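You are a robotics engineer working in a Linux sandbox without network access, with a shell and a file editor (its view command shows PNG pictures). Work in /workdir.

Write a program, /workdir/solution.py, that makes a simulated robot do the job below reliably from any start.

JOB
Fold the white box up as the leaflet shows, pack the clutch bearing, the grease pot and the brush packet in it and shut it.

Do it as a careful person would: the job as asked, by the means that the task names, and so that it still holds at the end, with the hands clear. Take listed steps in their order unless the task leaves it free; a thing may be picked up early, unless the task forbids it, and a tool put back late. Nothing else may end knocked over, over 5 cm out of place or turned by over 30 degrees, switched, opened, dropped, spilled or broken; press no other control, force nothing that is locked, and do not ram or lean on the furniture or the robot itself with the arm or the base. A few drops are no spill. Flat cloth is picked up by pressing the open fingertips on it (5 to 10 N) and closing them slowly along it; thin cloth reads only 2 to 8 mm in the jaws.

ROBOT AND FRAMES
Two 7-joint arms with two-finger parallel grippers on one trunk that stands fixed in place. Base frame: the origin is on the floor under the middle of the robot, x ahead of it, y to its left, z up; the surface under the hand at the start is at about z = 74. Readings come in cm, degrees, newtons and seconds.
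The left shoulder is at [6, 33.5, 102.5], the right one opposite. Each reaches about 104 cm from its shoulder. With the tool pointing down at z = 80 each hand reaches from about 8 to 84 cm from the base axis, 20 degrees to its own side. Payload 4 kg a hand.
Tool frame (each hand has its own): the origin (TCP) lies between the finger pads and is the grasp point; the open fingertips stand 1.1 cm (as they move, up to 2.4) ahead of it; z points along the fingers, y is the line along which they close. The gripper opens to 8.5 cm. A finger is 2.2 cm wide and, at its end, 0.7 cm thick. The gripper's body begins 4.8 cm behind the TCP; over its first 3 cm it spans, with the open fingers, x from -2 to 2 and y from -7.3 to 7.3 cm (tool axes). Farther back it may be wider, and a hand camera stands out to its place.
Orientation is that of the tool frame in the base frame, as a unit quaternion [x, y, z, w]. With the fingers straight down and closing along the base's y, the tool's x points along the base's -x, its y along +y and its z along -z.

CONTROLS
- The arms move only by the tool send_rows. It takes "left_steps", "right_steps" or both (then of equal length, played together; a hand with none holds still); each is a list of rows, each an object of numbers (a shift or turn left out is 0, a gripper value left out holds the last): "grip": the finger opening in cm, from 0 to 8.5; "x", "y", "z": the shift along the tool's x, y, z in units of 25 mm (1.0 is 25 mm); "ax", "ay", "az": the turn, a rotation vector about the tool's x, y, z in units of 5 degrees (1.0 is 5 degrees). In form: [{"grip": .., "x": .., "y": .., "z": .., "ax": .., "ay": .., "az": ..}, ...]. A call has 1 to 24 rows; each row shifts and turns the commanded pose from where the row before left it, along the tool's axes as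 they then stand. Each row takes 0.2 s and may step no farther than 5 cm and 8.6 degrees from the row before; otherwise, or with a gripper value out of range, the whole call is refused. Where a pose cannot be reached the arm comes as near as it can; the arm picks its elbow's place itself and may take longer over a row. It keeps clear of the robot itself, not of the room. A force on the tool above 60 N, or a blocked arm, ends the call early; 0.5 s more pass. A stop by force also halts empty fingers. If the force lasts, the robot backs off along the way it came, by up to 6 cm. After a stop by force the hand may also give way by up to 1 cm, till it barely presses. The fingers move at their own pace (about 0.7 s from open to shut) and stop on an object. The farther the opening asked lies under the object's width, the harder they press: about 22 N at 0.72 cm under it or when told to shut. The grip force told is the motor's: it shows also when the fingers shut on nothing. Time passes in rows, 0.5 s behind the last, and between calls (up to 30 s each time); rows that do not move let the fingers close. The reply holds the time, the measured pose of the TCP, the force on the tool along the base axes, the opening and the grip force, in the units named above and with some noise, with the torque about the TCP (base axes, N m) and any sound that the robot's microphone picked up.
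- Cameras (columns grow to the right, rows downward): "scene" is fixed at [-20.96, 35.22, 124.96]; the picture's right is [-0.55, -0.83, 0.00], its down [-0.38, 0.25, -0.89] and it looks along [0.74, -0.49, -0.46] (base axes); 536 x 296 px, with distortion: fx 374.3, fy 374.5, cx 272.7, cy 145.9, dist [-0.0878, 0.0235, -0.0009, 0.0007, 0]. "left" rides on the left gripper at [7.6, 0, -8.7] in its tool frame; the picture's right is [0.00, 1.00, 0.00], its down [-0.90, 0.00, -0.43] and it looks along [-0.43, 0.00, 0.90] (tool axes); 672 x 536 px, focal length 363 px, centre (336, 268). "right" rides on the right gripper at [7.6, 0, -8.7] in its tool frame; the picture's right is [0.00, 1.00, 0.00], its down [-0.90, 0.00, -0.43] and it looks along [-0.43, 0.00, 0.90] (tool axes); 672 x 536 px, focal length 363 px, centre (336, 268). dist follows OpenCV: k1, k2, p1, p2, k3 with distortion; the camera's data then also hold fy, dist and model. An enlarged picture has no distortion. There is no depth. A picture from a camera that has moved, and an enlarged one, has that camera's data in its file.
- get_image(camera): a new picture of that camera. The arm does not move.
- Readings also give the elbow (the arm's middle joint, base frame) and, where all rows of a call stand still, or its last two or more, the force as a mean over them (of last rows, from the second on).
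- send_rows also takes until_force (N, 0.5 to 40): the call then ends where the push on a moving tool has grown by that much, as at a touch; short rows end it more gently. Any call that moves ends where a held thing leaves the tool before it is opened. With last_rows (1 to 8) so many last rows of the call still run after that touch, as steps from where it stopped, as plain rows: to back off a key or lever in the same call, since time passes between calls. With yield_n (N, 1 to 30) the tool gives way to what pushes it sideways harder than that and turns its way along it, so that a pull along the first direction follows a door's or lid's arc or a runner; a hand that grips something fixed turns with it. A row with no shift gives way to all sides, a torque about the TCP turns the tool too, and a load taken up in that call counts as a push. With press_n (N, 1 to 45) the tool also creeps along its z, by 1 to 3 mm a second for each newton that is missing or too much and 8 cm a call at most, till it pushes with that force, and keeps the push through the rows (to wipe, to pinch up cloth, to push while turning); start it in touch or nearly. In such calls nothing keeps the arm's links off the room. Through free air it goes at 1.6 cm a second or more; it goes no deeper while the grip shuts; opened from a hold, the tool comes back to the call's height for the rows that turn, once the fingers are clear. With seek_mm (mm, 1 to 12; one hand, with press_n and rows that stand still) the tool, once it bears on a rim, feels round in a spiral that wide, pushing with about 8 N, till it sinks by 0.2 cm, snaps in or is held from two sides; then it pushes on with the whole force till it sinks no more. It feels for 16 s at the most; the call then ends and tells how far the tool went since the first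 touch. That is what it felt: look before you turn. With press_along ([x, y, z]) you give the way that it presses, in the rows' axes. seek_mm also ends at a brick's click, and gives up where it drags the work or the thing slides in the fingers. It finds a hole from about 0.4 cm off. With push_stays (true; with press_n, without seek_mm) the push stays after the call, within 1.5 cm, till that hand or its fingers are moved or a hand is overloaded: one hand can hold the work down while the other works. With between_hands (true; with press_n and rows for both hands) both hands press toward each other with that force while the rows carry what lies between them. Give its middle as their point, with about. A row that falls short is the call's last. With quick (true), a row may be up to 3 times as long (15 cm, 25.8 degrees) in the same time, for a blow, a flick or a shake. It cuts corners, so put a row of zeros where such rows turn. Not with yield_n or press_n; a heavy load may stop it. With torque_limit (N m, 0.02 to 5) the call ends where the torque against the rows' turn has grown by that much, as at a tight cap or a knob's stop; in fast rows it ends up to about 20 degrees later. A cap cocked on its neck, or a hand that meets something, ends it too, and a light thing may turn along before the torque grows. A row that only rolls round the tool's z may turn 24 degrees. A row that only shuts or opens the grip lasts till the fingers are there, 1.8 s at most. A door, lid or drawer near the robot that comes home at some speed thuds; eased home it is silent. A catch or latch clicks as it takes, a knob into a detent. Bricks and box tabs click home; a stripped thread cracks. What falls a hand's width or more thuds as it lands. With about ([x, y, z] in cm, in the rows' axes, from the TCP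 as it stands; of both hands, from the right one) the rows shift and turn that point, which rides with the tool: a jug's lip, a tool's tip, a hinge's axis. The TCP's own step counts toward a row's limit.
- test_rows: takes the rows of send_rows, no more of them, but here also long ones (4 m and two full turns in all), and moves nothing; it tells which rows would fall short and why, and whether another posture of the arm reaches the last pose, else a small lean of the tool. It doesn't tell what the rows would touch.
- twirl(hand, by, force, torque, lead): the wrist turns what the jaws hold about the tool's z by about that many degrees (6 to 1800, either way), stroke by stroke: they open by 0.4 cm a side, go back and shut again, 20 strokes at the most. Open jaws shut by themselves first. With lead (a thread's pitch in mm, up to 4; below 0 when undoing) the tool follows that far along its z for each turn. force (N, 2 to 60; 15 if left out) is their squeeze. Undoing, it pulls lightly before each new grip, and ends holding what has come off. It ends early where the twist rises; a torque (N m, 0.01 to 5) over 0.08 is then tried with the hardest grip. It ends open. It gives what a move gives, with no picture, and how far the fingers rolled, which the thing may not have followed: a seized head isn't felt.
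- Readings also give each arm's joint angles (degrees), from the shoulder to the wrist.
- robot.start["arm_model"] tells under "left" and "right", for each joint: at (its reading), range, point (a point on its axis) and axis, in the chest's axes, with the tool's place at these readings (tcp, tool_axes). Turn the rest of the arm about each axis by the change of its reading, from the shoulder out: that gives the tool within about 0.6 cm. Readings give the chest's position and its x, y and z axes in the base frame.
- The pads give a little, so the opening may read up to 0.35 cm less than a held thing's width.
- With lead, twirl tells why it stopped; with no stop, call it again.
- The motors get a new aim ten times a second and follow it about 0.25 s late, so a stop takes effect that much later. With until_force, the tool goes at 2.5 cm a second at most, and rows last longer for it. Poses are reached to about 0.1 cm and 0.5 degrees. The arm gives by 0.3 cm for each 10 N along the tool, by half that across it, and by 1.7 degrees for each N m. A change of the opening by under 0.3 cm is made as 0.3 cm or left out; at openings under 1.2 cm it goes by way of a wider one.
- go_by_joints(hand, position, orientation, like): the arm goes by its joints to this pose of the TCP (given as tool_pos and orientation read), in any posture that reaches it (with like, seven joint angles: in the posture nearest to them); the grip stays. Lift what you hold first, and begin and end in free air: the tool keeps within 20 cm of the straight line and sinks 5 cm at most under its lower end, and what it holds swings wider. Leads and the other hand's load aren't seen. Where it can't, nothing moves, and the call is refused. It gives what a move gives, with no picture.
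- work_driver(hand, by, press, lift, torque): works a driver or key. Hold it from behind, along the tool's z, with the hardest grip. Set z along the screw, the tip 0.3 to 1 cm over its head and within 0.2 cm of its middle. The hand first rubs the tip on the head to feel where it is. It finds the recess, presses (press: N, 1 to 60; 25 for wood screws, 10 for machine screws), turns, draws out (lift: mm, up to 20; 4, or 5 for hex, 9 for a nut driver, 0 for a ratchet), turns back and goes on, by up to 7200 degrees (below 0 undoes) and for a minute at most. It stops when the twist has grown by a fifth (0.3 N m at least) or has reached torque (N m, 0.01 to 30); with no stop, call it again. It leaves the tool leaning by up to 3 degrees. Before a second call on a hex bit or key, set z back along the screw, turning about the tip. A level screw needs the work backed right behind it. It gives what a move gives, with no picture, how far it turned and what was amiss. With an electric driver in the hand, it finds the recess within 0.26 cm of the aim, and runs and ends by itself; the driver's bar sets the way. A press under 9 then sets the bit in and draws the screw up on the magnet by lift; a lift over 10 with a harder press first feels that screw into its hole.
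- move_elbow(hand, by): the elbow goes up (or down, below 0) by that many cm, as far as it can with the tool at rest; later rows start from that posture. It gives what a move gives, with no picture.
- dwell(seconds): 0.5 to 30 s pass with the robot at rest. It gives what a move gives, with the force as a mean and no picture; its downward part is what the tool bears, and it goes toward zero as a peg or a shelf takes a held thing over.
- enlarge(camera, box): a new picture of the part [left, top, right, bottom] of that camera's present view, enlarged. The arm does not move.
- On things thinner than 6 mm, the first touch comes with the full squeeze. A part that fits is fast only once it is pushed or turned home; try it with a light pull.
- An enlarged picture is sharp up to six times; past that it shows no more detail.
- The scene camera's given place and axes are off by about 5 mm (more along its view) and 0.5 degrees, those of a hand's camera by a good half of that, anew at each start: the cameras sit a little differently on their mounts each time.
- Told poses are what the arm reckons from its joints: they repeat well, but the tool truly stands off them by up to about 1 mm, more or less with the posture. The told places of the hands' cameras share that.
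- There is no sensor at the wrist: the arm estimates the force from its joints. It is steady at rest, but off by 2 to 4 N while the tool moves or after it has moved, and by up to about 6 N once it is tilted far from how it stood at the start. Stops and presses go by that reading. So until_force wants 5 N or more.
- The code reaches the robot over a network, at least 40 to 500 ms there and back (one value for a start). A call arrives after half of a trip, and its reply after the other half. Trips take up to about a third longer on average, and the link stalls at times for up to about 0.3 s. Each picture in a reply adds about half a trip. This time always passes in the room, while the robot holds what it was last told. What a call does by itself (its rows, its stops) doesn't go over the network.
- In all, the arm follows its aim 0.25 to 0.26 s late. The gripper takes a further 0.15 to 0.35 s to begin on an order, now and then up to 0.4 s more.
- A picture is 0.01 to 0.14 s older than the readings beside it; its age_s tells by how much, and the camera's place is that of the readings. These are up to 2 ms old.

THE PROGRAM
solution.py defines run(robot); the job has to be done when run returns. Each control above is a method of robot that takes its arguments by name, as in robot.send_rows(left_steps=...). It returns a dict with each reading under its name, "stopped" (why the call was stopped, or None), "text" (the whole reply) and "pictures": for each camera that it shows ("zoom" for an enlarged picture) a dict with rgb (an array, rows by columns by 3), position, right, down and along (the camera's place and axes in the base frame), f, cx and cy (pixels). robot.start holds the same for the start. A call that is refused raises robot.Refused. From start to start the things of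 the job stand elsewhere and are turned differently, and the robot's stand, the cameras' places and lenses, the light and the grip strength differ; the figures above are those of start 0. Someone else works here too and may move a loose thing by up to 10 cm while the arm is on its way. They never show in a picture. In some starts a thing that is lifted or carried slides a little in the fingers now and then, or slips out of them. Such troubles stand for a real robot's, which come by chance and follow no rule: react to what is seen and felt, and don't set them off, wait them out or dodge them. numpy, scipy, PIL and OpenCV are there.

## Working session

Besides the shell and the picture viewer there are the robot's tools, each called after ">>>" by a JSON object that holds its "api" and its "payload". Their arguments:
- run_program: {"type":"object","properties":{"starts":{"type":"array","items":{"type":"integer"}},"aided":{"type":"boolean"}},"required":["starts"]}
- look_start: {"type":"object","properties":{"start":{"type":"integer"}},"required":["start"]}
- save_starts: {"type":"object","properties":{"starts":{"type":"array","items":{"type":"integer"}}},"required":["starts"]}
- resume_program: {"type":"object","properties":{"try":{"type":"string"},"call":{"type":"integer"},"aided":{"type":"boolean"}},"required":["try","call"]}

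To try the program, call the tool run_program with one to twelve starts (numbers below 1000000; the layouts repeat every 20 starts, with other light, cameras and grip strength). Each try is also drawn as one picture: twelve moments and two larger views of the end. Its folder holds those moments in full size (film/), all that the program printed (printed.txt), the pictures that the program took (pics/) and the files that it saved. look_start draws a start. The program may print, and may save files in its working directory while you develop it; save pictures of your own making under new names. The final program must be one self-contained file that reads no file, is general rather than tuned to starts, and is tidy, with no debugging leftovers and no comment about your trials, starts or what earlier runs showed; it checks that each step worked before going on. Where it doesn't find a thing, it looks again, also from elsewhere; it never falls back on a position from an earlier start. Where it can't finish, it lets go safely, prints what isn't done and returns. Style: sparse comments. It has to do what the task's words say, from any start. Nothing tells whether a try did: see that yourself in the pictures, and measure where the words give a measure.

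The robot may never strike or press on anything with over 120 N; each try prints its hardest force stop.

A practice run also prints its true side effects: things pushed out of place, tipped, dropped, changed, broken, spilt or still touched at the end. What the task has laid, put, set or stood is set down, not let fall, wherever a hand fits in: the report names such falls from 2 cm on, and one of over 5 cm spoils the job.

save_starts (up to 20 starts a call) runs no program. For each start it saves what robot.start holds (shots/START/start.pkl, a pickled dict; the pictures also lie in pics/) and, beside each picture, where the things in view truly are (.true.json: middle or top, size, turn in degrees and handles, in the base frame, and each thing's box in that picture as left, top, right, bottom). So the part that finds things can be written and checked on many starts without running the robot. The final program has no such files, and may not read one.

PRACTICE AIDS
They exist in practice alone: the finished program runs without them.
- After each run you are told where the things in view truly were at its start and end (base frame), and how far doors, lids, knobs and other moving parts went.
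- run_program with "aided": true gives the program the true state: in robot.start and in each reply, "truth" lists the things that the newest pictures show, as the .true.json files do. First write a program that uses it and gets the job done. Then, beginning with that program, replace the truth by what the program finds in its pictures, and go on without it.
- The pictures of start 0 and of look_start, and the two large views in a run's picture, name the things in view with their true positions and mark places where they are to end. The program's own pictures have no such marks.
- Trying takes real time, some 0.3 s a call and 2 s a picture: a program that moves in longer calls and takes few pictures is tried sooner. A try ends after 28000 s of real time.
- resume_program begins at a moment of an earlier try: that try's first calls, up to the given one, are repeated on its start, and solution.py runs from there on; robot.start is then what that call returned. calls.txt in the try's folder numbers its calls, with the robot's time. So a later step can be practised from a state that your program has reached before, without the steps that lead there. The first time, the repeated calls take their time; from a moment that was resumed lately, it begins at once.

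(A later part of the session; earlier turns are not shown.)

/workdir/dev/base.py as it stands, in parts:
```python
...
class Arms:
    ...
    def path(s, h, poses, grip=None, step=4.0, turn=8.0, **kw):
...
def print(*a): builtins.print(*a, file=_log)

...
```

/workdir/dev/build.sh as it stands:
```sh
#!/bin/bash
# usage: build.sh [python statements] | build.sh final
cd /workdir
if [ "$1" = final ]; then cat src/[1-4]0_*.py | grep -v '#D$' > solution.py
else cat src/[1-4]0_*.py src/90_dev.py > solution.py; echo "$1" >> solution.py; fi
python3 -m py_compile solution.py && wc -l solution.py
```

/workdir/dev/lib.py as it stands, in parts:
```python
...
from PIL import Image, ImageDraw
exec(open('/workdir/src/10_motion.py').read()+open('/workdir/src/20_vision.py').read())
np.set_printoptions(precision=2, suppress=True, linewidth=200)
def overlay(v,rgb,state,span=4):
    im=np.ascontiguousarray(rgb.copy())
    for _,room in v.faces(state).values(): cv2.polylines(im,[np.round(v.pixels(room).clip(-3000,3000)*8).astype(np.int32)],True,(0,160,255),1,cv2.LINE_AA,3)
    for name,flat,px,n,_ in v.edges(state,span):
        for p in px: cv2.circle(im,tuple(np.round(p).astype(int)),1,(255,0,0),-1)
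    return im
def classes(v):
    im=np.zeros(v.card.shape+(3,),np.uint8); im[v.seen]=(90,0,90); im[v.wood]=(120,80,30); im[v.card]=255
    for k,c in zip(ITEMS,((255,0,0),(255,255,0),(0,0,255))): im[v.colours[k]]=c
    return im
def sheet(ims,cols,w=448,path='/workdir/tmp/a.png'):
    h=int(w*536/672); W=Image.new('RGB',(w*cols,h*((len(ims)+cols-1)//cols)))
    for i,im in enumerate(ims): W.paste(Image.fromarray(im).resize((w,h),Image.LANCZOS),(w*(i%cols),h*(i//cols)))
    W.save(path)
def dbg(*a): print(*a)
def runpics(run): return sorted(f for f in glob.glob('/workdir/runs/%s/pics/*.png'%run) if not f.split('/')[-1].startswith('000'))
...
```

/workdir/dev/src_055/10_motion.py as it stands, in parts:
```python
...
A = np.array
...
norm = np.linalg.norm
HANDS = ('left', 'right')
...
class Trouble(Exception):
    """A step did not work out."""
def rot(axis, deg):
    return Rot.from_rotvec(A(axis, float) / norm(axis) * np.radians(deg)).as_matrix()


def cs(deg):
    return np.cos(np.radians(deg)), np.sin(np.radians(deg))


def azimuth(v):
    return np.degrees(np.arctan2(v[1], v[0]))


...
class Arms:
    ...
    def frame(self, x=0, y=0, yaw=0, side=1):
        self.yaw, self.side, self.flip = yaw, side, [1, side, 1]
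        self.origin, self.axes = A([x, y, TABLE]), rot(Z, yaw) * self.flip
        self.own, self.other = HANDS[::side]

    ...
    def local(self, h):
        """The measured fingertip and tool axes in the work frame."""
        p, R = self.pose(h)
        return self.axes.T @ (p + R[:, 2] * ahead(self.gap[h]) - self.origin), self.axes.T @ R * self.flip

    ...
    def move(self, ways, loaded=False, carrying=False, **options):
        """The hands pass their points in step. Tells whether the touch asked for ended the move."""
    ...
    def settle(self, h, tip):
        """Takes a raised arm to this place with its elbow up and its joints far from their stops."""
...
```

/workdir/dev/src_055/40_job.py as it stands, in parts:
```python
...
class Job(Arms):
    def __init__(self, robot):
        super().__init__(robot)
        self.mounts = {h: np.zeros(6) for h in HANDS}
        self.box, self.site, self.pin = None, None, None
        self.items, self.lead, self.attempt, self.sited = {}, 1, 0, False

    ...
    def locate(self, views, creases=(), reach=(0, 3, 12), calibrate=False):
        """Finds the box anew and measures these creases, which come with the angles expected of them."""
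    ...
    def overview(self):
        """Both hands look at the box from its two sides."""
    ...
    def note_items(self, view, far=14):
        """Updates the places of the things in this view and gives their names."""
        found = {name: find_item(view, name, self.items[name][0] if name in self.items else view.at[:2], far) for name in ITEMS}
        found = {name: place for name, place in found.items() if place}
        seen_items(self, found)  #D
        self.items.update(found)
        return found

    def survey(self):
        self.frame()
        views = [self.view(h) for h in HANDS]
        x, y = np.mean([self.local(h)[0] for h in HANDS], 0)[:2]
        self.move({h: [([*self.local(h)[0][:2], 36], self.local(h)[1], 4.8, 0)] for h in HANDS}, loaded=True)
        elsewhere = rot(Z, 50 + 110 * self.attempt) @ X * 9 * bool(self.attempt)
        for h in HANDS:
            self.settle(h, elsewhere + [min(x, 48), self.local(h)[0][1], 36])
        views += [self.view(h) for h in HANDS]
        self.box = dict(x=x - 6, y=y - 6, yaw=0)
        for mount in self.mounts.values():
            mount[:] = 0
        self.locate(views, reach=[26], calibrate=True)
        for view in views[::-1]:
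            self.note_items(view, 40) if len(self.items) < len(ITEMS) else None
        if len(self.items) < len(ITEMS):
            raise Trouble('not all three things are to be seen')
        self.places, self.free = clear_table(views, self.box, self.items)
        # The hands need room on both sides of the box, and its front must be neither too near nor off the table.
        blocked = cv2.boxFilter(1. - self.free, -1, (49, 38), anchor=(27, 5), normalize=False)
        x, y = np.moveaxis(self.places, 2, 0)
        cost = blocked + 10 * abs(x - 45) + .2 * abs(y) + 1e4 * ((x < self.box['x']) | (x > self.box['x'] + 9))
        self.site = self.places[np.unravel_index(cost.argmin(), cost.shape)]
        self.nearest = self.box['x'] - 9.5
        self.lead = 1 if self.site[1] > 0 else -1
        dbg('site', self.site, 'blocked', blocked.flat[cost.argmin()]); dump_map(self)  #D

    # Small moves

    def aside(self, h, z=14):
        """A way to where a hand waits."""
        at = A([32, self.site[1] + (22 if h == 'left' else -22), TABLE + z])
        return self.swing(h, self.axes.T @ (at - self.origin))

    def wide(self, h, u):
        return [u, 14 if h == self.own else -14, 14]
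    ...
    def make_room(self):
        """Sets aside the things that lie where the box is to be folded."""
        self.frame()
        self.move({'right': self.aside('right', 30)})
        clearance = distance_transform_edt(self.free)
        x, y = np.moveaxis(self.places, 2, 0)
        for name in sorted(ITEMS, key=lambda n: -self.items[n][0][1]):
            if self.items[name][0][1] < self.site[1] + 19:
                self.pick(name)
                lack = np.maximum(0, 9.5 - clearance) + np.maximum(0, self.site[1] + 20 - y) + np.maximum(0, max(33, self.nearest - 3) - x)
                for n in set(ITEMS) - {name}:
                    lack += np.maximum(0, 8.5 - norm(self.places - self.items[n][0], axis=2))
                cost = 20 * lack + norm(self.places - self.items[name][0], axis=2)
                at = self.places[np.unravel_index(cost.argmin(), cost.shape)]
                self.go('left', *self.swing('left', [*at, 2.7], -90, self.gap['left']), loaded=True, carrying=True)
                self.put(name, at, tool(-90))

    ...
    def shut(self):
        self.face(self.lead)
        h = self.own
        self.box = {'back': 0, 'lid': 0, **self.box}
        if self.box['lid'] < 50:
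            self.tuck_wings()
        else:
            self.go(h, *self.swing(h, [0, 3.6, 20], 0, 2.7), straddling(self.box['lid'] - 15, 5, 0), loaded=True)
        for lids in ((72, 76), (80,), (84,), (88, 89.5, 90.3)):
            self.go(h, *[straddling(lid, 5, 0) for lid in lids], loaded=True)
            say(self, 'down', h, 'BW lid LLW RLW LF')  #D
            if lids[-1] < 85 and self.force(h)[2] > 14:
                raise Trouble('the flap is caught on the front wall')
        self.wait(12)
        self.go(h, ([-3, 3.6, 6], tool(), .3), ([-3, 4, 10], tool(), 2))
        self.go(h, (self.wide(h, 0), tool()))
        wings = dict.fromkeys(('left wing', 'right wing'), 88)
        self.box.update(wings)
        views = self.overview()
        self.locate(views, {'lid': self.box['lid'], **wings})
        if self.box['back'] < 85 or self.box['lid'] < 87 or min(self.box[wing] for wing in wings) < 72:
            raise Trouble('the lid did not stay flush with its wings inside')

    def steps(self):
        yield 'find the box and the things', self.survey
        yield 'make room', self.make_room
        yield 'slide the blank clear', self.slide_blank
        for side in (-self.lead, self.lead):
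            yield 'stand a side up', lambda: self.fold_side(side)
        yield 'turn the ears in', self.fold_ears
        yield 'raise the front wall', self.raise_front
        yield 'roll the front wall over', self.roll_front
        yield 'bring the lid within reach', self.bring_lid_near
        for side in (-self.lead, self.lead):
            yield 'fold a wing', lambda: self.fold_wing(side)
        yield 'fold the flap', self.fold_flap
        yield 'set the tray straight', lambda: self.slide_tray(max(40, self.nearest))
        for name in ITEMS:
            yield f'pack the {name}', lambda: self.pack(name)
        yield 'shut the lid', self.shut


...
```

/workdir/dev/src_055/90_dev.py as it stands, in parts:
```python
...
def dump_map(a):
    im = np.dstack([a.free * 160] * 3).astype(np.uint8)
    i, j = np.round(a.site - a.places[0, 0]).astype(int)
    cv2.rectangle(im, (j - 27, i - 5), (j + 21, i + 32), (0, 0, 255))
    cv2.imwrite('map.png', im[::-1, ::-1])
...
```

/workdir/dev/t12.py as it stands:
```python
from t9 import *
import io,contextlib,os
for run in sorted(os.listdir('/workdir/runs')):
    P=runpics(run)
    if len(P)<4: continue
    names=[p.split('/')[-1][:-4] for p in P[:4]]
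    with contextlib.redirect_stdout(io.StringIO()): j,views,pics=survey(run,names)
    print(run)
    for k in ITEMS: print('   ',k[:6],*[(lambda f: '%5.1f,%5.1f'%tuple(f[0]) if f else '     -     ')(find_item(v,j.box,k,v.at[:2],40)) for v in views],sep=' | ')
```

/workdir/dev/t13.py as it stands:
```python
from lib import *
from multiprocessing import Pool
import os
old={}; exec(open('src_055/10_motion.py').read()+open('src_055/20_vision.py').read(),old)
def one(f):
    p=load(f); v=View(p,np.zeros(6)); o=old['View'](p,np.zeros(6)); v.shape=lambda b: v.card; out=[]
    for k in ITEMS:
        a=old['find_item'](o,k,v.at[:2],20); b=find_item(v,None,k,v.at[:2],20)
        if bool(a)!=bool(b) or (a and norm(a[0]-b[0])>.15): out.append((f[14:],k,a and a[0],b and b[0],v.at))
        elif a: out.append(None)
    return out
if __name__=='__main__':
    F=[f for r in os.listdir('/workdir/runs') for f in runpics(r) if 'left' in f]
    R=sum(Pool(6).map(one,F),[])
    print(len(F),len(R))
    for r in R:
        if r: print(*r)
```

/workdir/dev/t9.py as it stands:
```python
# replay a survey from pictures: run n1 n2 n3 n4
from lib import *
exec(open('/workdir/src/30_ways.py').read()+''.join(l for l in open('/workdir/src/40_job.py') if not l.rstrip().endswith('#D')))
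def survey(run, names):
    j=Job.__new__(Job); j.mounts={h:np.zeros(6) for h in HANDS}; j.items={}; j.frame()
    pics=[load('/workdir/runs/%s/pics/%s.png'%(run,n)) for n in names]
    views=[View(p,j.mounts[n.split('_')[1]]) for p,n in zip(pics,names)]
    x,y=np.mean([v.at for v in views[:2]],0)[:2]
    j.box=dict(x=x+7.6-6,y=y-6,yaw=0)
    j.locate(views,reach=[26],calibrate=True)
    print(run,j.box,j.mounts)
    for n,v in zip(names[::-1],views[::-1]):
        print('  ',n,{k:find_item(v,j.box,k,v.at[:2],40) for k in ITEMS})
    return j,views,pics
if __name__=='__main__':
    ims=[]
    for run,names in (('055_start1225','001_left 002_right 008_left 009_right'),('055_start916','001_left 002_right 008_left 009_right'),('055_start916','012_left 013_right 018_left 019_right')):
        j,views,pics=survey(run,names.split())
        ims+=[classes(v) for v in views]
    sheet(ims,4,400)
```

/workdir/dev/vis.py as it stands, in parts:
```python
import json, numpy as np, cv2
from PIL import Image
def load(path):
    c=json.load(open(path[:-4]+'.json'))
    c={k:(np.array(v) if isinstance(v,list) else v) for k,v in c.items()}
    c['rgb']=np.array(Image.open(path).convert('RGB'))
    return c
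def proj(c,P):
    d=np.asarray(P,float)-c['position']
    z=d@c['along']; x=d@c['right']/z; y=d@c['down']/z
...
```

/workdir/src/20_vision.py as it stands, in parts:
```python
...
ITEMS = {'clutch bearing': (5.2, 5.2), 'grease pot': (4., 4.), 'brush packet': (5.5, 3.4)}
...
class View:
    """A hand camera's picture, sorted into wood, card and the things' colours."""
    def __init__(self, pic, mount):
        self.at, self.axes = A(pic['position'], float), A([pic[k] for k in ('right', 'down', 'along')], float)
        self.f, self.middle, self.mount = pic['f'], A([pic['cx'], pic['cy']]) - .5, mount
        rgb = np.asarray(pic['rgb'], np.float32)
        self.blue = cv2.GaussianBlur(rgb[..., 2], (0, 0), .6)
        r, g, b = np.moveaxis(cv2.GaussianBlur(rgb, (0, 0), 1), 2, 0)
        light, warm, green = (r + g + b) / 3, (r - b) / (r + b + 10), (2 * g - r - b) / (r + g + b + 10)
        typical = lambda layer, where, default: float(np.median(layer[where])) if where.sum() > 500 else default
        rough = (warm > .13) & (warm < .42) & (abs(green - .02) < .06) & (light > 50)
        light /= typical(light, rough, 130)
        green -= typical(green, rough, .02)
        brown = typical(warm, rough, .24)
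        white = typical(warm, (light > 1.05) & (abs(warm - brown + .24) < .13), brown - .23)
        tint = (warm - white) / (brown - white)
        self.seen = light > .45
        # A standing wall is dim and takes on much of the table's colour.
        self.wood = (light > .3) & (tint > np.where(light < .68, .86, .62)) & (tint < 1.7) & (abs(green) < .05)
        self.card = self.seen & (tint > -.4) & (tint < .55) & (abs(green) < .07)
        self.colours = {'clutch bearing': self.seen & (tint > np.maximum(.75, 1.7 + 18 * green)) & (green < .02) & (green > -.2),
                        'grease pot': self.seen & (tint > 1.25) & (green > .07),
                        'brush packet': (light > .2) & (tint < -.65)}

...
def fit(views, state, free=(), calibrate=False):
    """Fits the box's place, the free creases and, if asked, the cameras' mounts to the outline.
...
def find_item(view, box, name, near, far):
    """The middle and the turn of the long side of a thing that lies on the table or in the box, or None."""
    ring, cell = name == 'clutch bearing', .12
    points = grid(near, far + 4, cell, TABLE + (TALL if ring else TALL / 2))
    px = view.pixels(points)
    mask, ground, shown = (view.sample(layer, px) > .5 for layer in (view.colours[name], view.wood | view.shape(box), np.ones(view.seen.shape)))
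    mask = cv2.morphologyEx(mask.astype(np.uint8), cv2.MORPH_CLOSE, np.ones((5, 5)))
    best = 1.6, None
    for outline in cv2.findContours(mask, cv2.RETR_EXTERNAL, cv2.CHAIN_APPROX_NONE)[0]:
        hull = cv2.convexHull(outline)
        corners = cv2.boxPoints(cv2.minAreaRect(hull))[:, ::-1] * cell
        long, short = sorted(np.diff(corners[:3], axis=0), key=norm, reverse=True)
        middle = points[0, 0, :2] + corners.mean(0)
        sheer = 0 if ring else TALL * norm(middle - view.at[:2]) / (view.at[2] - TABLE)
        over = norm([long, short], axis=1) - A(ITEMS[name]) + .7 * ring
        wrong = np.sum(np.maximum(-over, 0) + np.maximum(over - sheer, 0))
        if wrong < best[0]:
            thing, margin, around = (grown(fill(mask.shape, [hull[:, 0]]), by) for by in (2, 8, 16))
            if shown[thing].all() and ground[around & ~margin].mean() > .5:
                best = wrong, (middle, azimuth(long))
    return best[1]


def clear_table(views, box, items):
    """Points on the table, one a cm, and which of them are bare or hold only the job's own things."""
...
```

View /workdir/tmp/a.png

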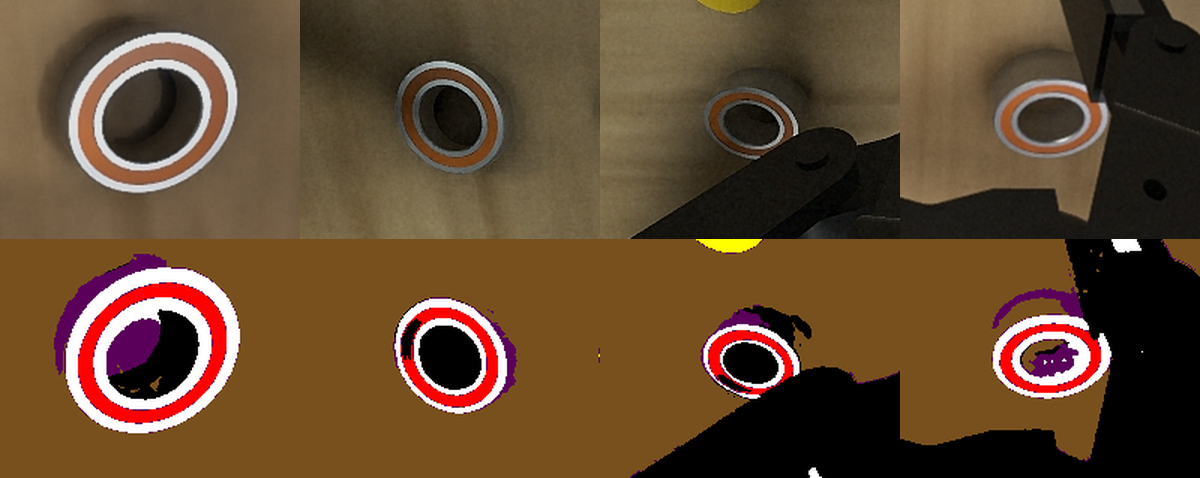

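```bash
cd /workdir && python3 - <<'E'
p='src/20_vision.py'; s=open(p).read()
s=s.replace("{'clutch bearing': self.seen & (tint","{'clutch bearing': (light > .3) & (tint")
s=s.replace("""    mask = cv2.morphologyEx(mask.astype(np.uint8), cv2.MORPH_CLOSE, np.ones((5, 5)))
    best""","""    mask = cv2.morphologyEx(cv2.medianBlur(mask.astype(np.uint8), 3), cv2.MORPH_CLOSE, np.ones((1, 1) if ring else (5, 5)))
    best""")
s=s.replace("ground[around & ~margin].mean()","ground[around & ~margin & shown].mean()")
open(p,'w').write(s)
E
cd dev; python3 t13.py; python3 t12.py | grep clutch
```

```text
271 487
055_start508/pics/162_left.png brush packet [15.07  2.27] None [37.33  2.93 98.91]
055_start508/pics/265_left.png clutch bearing [33.04 26.89] [33.12 27.02] [33.06 19.34 92.15]
055_start916/pics/008_left.png clutch bearing None [33.02  1.53] [ 55.46   5.43 121.01]
055_start916/pics/012_left.png clutch bearing None [33.02  1.52] [ 55.46   5.42 121.01]
055_start916/pics/023_left.png clutch bearing [32.69  2.33] [32.66  2.12] [38.57 -4.69 92.37]
055_start203/pics/323_left.png brush packet [41.15 28.68] [40.85 28.54] [46.03 12.83 92.43]
055_start712/pics/165_left.png brush packet [ 26.35 -14.33] None [45.07  7.27 98.08]
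055_start712/pics/173_left.png brush packet [ 25.51 -14.21] None [43.09  7.09 98.82]
055_start610/pics/008_left.png clutch bearing None [33.71  8.75] [ 54.47   9.35 121.04]
055_start610/pics/052_left.png clutch bearing [35.1  19.32] None [40.26 -1.56 92.37]
055_start610/pics/052_left.png brush packet [46.86 19.2 ] None [40.26 -1.56 92.37]
055_start610/pics/352_left.png brush packet [44.2   2.38] None [ 41.92  23.26 103.76]
055_start1121/pics/026_left.png grease pot [46.41 19.87] None [37.47 -2.56 92.08]
055_start1121/pics/085_left.png grease pot [46.39 19.82] [46.43 19.64] [57.77  4.52 99.  ]
055_start1121/pics/162_left.png clutch bearing [37.28 19.65] [37.15 19.75] [ 48.73  22.21 103.66]
055_start1121/pics/211_left.png clutch bearing [37.97 19.95] [37.57 19.98] [59.41  5.88 99.02]
055_start1121/pics/223_left.png clutch bearing [38.04 19.84] [37.59 19.96] [59.49  5.86 98.84]
055_start1121/pics/319_left.png grease pot [38.07  3.17] [38.13  3.35] [39.99 -7.81 98.88]
055_start406/pics/092_left.png grease pot [45.01 24.69] [45.36 24.65] [60.03  5.48 98.95]
055_start406/pics/135_left.png grease pot [45.03 24.56] [45.3  24.73] [60.21  5.6  99.03]
055_start406/pics/296_left.png grease pot [46.35 30.54] [46.32 30.39] [46.32 23.19 92.44]
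055_start102/pics/284_left.png grease pot [39.33 15.05] [39.39 15.23] [41.13  3.95 98.81]
055_start1225/pics/025_left.png clutch bearing [41.7  30.43] None [52.54 14.53 92.44]
055_start1018/pics/008_left.png brush packet [49.82 17.42] None [ 55.46  40.46 121.05]
055_start304/pics/107_left.png grease pot [45.7  22.81] [45.49 22.81] [57.97  5.53 99.07]
055_start304/pics/329_left.png brush packet [44.68  1.55] None [ 41.99  23.39 103.67]
    | clutch |      -      |      -      |  33.7, 16.2 |  33.7, 16.2
    | clutch |      -      |  42.1, 23.7 |  42.1, 23.7 |  42.1, 23.8
    | clutch |  37.5,  4.9 |      -      |  37.6,  4.8 |  37.6,  4.8
    | clutch |      -      |      -      |  42.4, 24.4 |  42.5, 24.4
    | clutch |      -      |      -      |  32.6,  4.5 |  32.6,  4.4
    | clutch |      -      |      -      |  38.2,  7.2 |  38.2,  7.1
    | clutch |      -      |      -      |  37.9, -0.3 |      -     
    | clutch |      -      |  33.3, 11.1 |  33.3, 11.1 |      -     
    | clutch |  33.6,  8.7 |      -      |  33.7,  8.7 |  33.7,  8.7
    | clutch |  42.9, 15.3 |  42.9, 15.2 |  42.9, 15.3 |  42.9, 15.3
    | clutch |  38.2, 23.7 |      -      |  38.1, 23.7 |  38.2, 23.7
    | clutch |      -      |      -      |  32.8,  1.6 |      -     
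```

```bash
cd /workdir && python3 - <<'E'
p='src/20_vision.py'; s=open(p).read()
s=s.replace("""    mask = cv2.morphologyEx(cv2.medianBlur(mask.astype(np.uint8), 3), cv2.MORPH_CLOSE, np.ones((1, 1) if ring else (5, 5)))
""","""    mask = mask.astype(np.uint8)
    mask = cv2.medianBlur(mask, 3) if ring else cv2.morphologyEx(mask, cv2.MORPH_CLOSE, np.ones((5, 5)))
""")
open(p,'w').write(s)
E
cd dev; python3 t13.py; python3 - <<'E'
from lib import *
import re
src=open('/workdir/src/20_vision.py').read().replace("best = wrong, (middle, azimuth(long))","best = wrong, (middle, azimuth(long)); print(name,norm([long,short],axis=1),'ground %.2f'%ground[around & ~margin & shown].mean())")
exec(src)
for f in '916/pics/023 508/pics/265 203/pics/323 406/pics/296 102/pics/284 610/pics/352 304/pics/329 1121/pics/319'.split():
    v=View(load('/workdir/runs/055_start%s_left.png'%f),np.zeros(6)); v.shape=lambda b:v.card; print(f)
    for k in ITEMS: find_item(v,None,k,v.at[:2],20)
E
```

```text
271 487
055_start508/pics/162_left.png brush packet [15.07  2.27] None [37.33  2.93 98.91]
055_start508/pics/265_left.png clutch bearing [33.04 26.89] [33.12 27.02] [33.06 19.34 92.15]
055_start916/pics/008_left.png clutch bearing None [33.02  1.53] [ 55.46   5.43 121.01]
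055_start916/pics/012_left.png clutch bearing None [33.02  1.52] [ 55.46   5.42 121.01]
055_start916/pics/023_left.png clutch bearing [32.69  2.33] [32.66  2.12] [38.57 -4.69 92.37]
055_start712/pics/165_left.png brush packet [ 26.35 -14.33] None [45.07  7.27 98.08]
055_start712/pics/173_left.png brush packet [ 25.51 -14.21] None [43.09  7.09 98.82]
055_start610/pics/008_left.png clutch bearing None [33.71  8.75] [ 54.47   9.35 121.04]
055_start610/pics/052_left.png clutch bearing [35.1  19.32] None [40.26 -1.56 92.37]
055_start610/pics/052_left.png brush packet [46.86 19.2 ] None [40.26 -1.56 92.37]
055_start1121/pics/026_left.png grease pot [46.41 19.87] None [37.47 -2.56 92.08]
055_start1121/pics/162_left.png clutch bearing [37.28 19.65] [37.15 19.75] [ 48.73  22.21 103.66]
055_start1121/pics/211_left.png clutch bearing [37.97 19.95] [37.57 19.98] [59.41  5.88 99.02]
055_start1121/pics/223_left.png clutch bearing [38.04 19.84] [37.59 19.96] [59.49  5.86 98.84]
055_start1225/pics/025_left.png clutch bearing [41.7  30.43] None [52.54 14.53 92.44]
916/pics/023
clutch bearing [4.5  4.41] ground 1.00
grease pot [4.36 4.33] ground 1.00
brush packet [6.75 3.78] ground 0.92
508/pics/265
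clutch bearing [4.44 4.32] ground 0.99
grease pot [4.14 4.11] ground 1.00
203/pics/323
grease pot [4.2  4.08] ground 1.00
brush packet [6.23 2.79] ground 0.62
406/pics/296
grease pot [4.24 4.16] ground 1.00
102/pics/284
clutch bearing [4.56 4.44] ground 0.94
grease pot [4.44 4.08] ground 0.87
610/pics/352
brush packet [6.24 4.08] ground 0.93
304/pics/329
brush packet [4.25 4.24] ground 0.91
1121/pics/319
clutch bearing [4.56 4.56] ground 0.88
grease pot [4.44 4.08] ground 0.91
brush packet [5.88 3.6 ] ground 0.93
```

```bash
cd /workdir && python3 - <<'E'
p='src/40_job.py'; s=open(p).read()
s=s.replace("find_item(view, name, self.items","find_item(view, self.box, name, self.items")
a=s.index('    def survey(self):'); b=s.index('    # Small moves')
s=s[:a]+'''    def survey(self):
        """Finds the flat blank and the things from high up, and picks the site where the blank is to be folded."""
        self.frame()
        views = [self.view(h) for h in HANDS]
        homes = {h: self.robot.start[h + '_tool_pos'][:2] for h in HANDS}
        self.move({h: [([*self.local(h)[0][:2], 36], self.local(h)[1], 4.8, 0)] for h in HANDS}, loaded=True)
        elsewhere = rot(Z, 50 + 110 * self.attempt) @ X * 9 * bool(self.attempt)
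        for h, (x, y) in homes.items():
            self.settle(h, elsewhere + [min(x, 48), y, 36])
        views += [self.view(h) for h in HANDS]
        self.surveyed += views
        x, y = np.mean(list(homes.values()), 0)
        self.box, self.items = dict(x=x - 6, y=y - 6, yaw=0), {}
        for mount in self.mounts.values():
            mount[:] = 0
        self.locate(views, reach=[26], calibrate=True)
        for view in views[::-1]:
            if len(self.items) < len(ITEMS):
                self.note_items(view, 40)
        if len(self.items) < len(ITEMS):
            raise Trouble('not all three things are to be seen')
        self.places, self.free = clear_table(self.surveyed, self.box, self.items)
        x, y = np.moveaxis(self.places, 2, 0)
        self.edge = x[(self.free.sum(1) > 35).argmax(), 0]
        # The hands need room on both sides of the box, and a strip of table before its front.
        blocked = cv2.boxFilter(1. - self.free, -1, (49, 38), anchor=(27, 5), normalize=False)
        cost = blocked + .2 * abs(y) + 1e3 * abs(x - max(45, self.edge + 21))
        self.site = self.places[np.unravel_index(cost.argmin(), cost.shape)]
        self.lead = 1 if self.site[1] > 0 else -1
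        dbg('edge', self.edge, 'site', self.site, 'blocked', blocked.flat[cost.argmin()]); dump_map(self)  #D

'''+s[b:]
s=s.replace("self.box, self.site, self.pin = None, None, None","self.box, self.site, self.pin, self.surveyed = None, None, None, []")
s=s.replace("max(33, self.nearest - 3)","max(33, self.edge + 8)").replace("max(40, self.nearest)","max(40, self.edge + 11)")
s=s.replace('''        """Sets aside the things that lie where the box is to be folded."""
''','''        """Sets aside the things that lie where the box is to be folded."""
        if self.attempt in (2, 4):
            self.survey()
''')
open(p,'w').write(s)
E
cd dev; cat > t10.py <<'E'
from t9 import *
import io,contextlib,os
for run in sorted(os.listdir('/workdir/runs')):
    P=runpics(run)
    if len(P)<4: continue
    names=[p.split('/')[-1][:-4] for p in P[:4]]
    with contextlib.redirect_stdout(io.StringIO()): j,views,pics=survey(run,names)
    for v in views[::-1]:
        if len(j.items)<3: j.note_items(v,40)
    places,free=clear_table(views,j.box,j.items); x,y=np.moveaxis(places,2,0)
    edge=x[(free.sum(1)>35).argmax(),0]
    blocked = cv2.boxFilter(1. - free, -1, (49, 38), anchor=(27, 5), normalize=False)
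    c1=blocked + .2 * abs(y) + 1e3 * abs(x - max(45, edge + 21)); c0=blocked + 10 * abs(x - 45) + .2 * abs(y) + 1e4 * ((x < j.box['x']) | (x > j.box['x'] + 9))
    print(run,'edge %.1f'%edge,[(places[np.unravel_index(c.argmin(), c.shape)],int(blocked.flat[c.argmin()])) for c in (c0,c1)])
E
python3 t10.py
```

```text
055_start1018 edge 19.5 [(array([45.47,  5.9 ]), 0), (array([45.47,  5.9 ]), 0)]
055_start102 edge 28.9 [(array([50.87, 11.67]), 72), (array([49.87, 11.67]), 64)]
055_start1121 edge 24.5 [(array([45.45, -0.48]), 0), (array([45.45, -0.48]), 0)]
055_start1225 edge 29.3 [(array([50.33,  9.94]), 29), (array([50.33,  9.94]), 29)]
055_start203 edge 18.8 [(array([44.82,  0.17]), 0), (array([44.82,  0.17]), 0)]
055_start304 edge 23.9 [(array([44.92,  0.07]), 45), (array([44.92,  0.07]), 45)]
055_start406 edge 24.4 [(array([47.44, -0.3 ]), 7), (array([45.44, -0.3 ]), 0)]
055_start508 edge 19.1 [(array([45.11,  2.03]), 0), (array([45.11,  2.03]), 0)]
055_start610 edge 18.8 [(array([44.83, -0.14]), 0), (array([44.83, -0.14]), 0)]
055_start712 edge 29.3 [(array([50.3 ,  5.35]), 34), (array([50.3 ,  5.35]), 34)]
055_start814 edge 24.1 [(array([46.15, 12.07]), 0), (array([45.15, 12.07]), 0)]
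055_start916 edge 19.0 [(array([45.05,  0.09]), 3), (array([45.05,  0.09]), 3)]
```

```bash
cd /workdir/dev && python3 - <<'E'
from lib import *
ims=[];cl=[]
for n in '336_left 337_right 404_left 405_right'.split():
    p=load('/workdir/runs/055_start102/pics/%s.png'%n); v=View(p,np.zeros(6)); ims.append(p['rgb']); cl.append(classes(v))
sheet(ims+cl,4,420)
E
```

```text
(no output)
```

View /workdir/tmp/a.png

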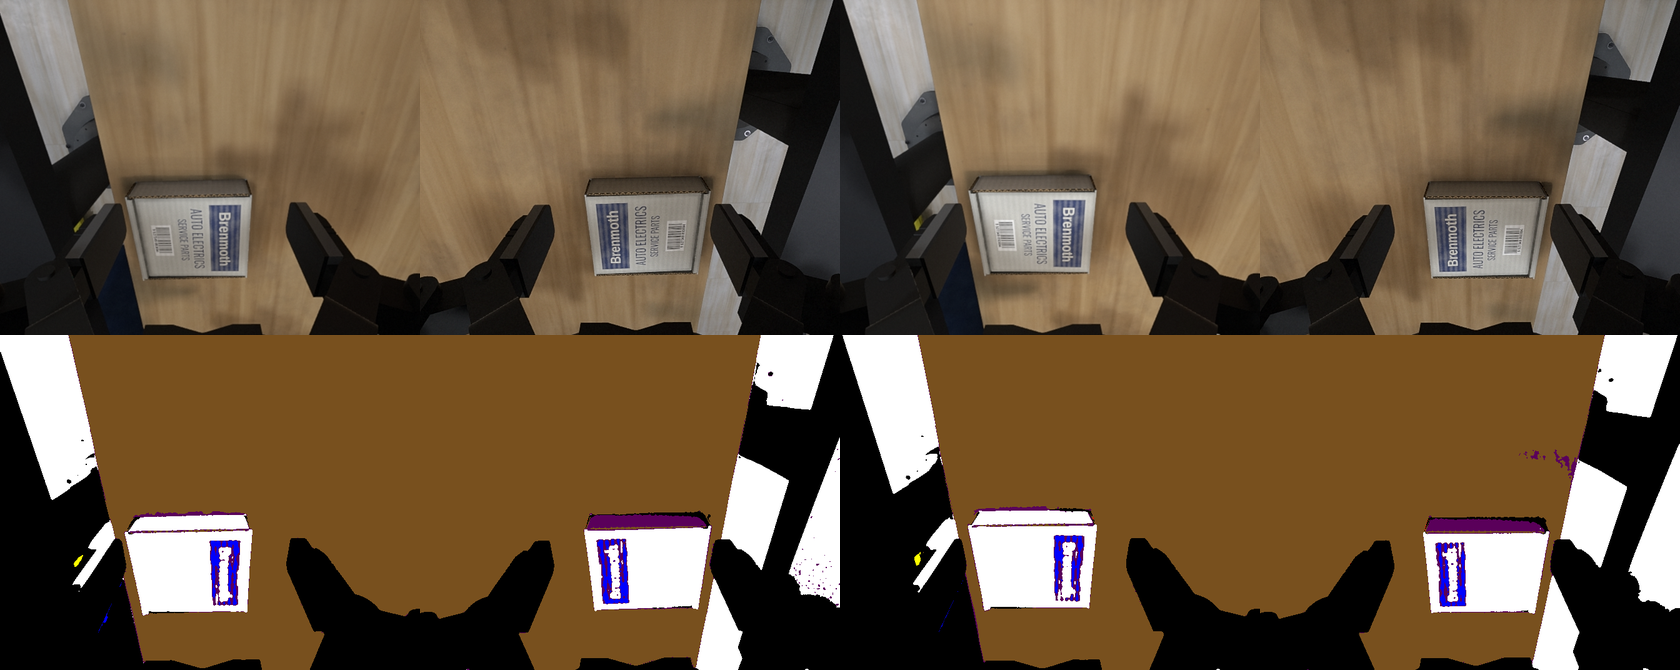

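```bash
cd /workdir/dev && cat > t14.py <<'E'
from t9 import *
import io,contextlib,os
SHUT={'left side':90,'right side':90,'left front ear':90,'right front ear':90,'left back ear':80,'right back ear':80,'front':90,'rim':82,'inner':97,'flap':100,'left wing':88,'right wing':88,'back':30,'lid':0}
def cases():
    if os.path.exists('cases.pkl'): return pickle.load(open('cases.pkl','rb'))
    out=[]
    for run in sorted(os.listdir('/workdir/runs')):
        P=runpics(run)
        if len(P)<30 or '916' in run: continue
        names=[p.split('/')[-1][:-4] for p in P[:4]]
        with contextlib.redirect_stdout(io.StringIO()): j,views,pics=survey(run,names)
        for k in ((-2,) if run[-3:]!='102' else (-18,-14,-10,-6,-2)):
            pics=[load(p) for p in (P[k],P[k+1])]
            out.append((run,k,pics,j.mounts))
    pickle.dump(out,open('cases.pkl','wb')); return out
def prior(pics):
    a,b=(A(p['position'])[:2] for p in pics); yaw=azimuth(a-b)-90; c=(a+b)/2-2*A(cs(yaw))
    return dict(SHUT,x=c[0],y=c[1],yaw=yaw)
if __name__=='__main__':
  ims=[]
  for run,k,pics,mounts in cases():
    j=Job.__new__(Job); j.frame(); j.box=prior(pics); b0=dict(j.box)
    V={h:View(p,mounts[h]) for h,p in zip(HANDS,pics)}; j.view=V.get; j.move=lambda *a:0; j.swing=lambda *a:0
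    views=j.overview(); d=lambda: '%5.1f %5.1f %5.1f B%d L%.0f W%.0f %.0f'%(j.box['x']-b0['x'],j.box['y']-b0['y'],j.box['yaw']-b0['yaw'],j.box['back'],j.box['lid'],j.box['left wing'],j.box['right wing'])
    s1=d()+' sh %.2f'%fit(views,j.box)[1]; wings = dict.fromkeys(('left wing', 'right wing'), 88)
    j.locate(views, {'lid': j.box['lid'], **wings})
    print(run,k,s1,'|',d(),'sh %.2f'%fit(views,j.box)[1])
    if run[-3:]=='102' and k in(-18,-14): ims+=[overlay(v,p['rgb'],j.box)[240:508,168:504] for v,p in zip(views,pics)]
  sheet(ims,4,420)
E
python3 t14.py
```

```text
055_start1018 -2  -0.4  -0.0   1.5 B90 L90 W88 88 sh 0.55 |  -0.5  -0.2   1.6 B90 L92 W88 88 sh 0.56
055_start102 -18  -0.3  -0.4   1.5 B90 L90 W88 88 sh 0.50 |  -0.3  -0.2   1.3 B90 L92 W73 88 sh 0.51
055_start102 -14   0.0   0.3   0.2 B90 L90 W88 88 sh 0.50 |   0.0   0.3   0.1 B90 L92 W73 88 sh 0.52
055_start102 -10  -0.0   0.3   0.1 B90 L90 W88 88 sh 0.52 |  -0.0   0.4   0.0 B90 L92 W73 88 sh 0.53
055_start102 -6   0.2   0.3   0.2 B90 L90 W88 88 sh 0.50 |   0.2   0.4   0.1 B90 L93 W73 88 sh 0.55
055_start102 -2   0.0   0.2   0.2 B90 L90 W88 88 sh 0.53 |   0.0   0.4  -0.0 B90 L92 W73 88 sh 0.48
055_start1121 -2  -0.4   0.9   0.2 B90 L90 W88 88 sh 0.54 |  -0.4   0.9   0.0 B90 L92 W88 88 sh 0.58
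055_start203 -2  -0.4   0.2   1.1 B90 L90 W88 88 sh 0.53 |  -0.5   0.1   0.9 B90 L93 W88 88 sh 0.56
055_start304 -2  -0.1   0.0   2.9 B90 L90 W88 88 sh 0.51 |  -0.1   0.1   2.8 B90 L91 W88 88 sh 0.56
055_start406 -2  -0.4   0.2  -1.0 B90 L90 W88 88 sh 0.54 |  -0.4   0.2  -1.0 B90 L92 W88 88 sh 0.56
055_start508 -2  -0.1   0.1   0.9 B90 L90 W88 88 sh 0.56 |  -0.3  -0.0   0.9 B90 L93 W88 88 sh 0.50
055_start610 -2  -0.5   1.6   0.2 B90 L90 W88 88 sh 0.51 |  -0.5   1.6   0.2 B90 L93 W88 88 sh 0.61
055_start712 -2  -0.2   0.2   4.3 B90 L90 W88 88 sh 0.50 |  -0.2   0.2   4.3 B90 L93 W88 88 sh 0.54
055_start814 -2  -0.2  -0.4   3.5 B90 L90 W88 88 sh 0.52 |  -0.2  -0.4   3.5 B90 L92 W88 88 sh 0.56
```

View /workdir/tmp/a.png

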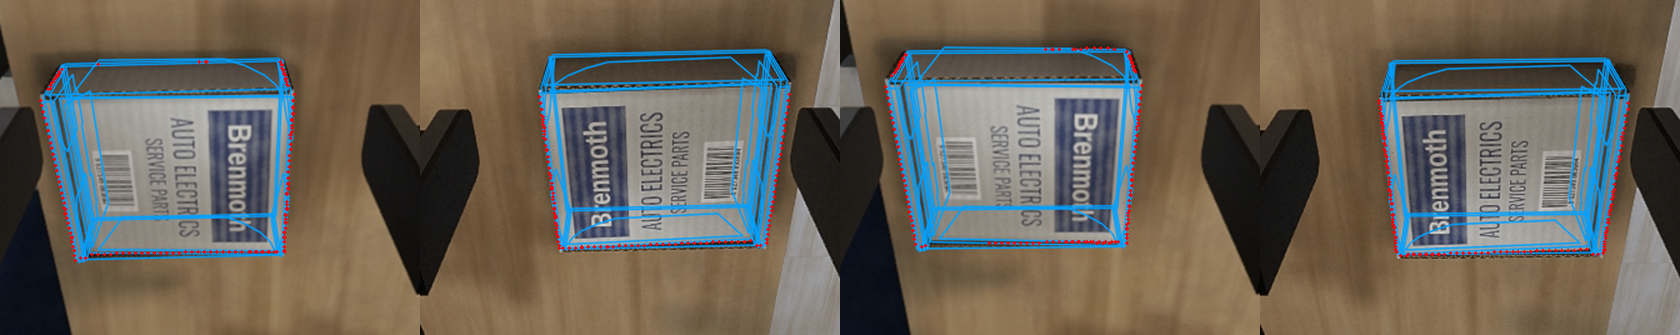

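```bash
cd /workdir && sed -i 's/for wing in wings) < 72:/for wing in wings) < 60:/' src/40_job.py && dev/build.sh "RETRIES, STOP, RESUME = 5, 99, None"
```

```text
1136 solution.py
```

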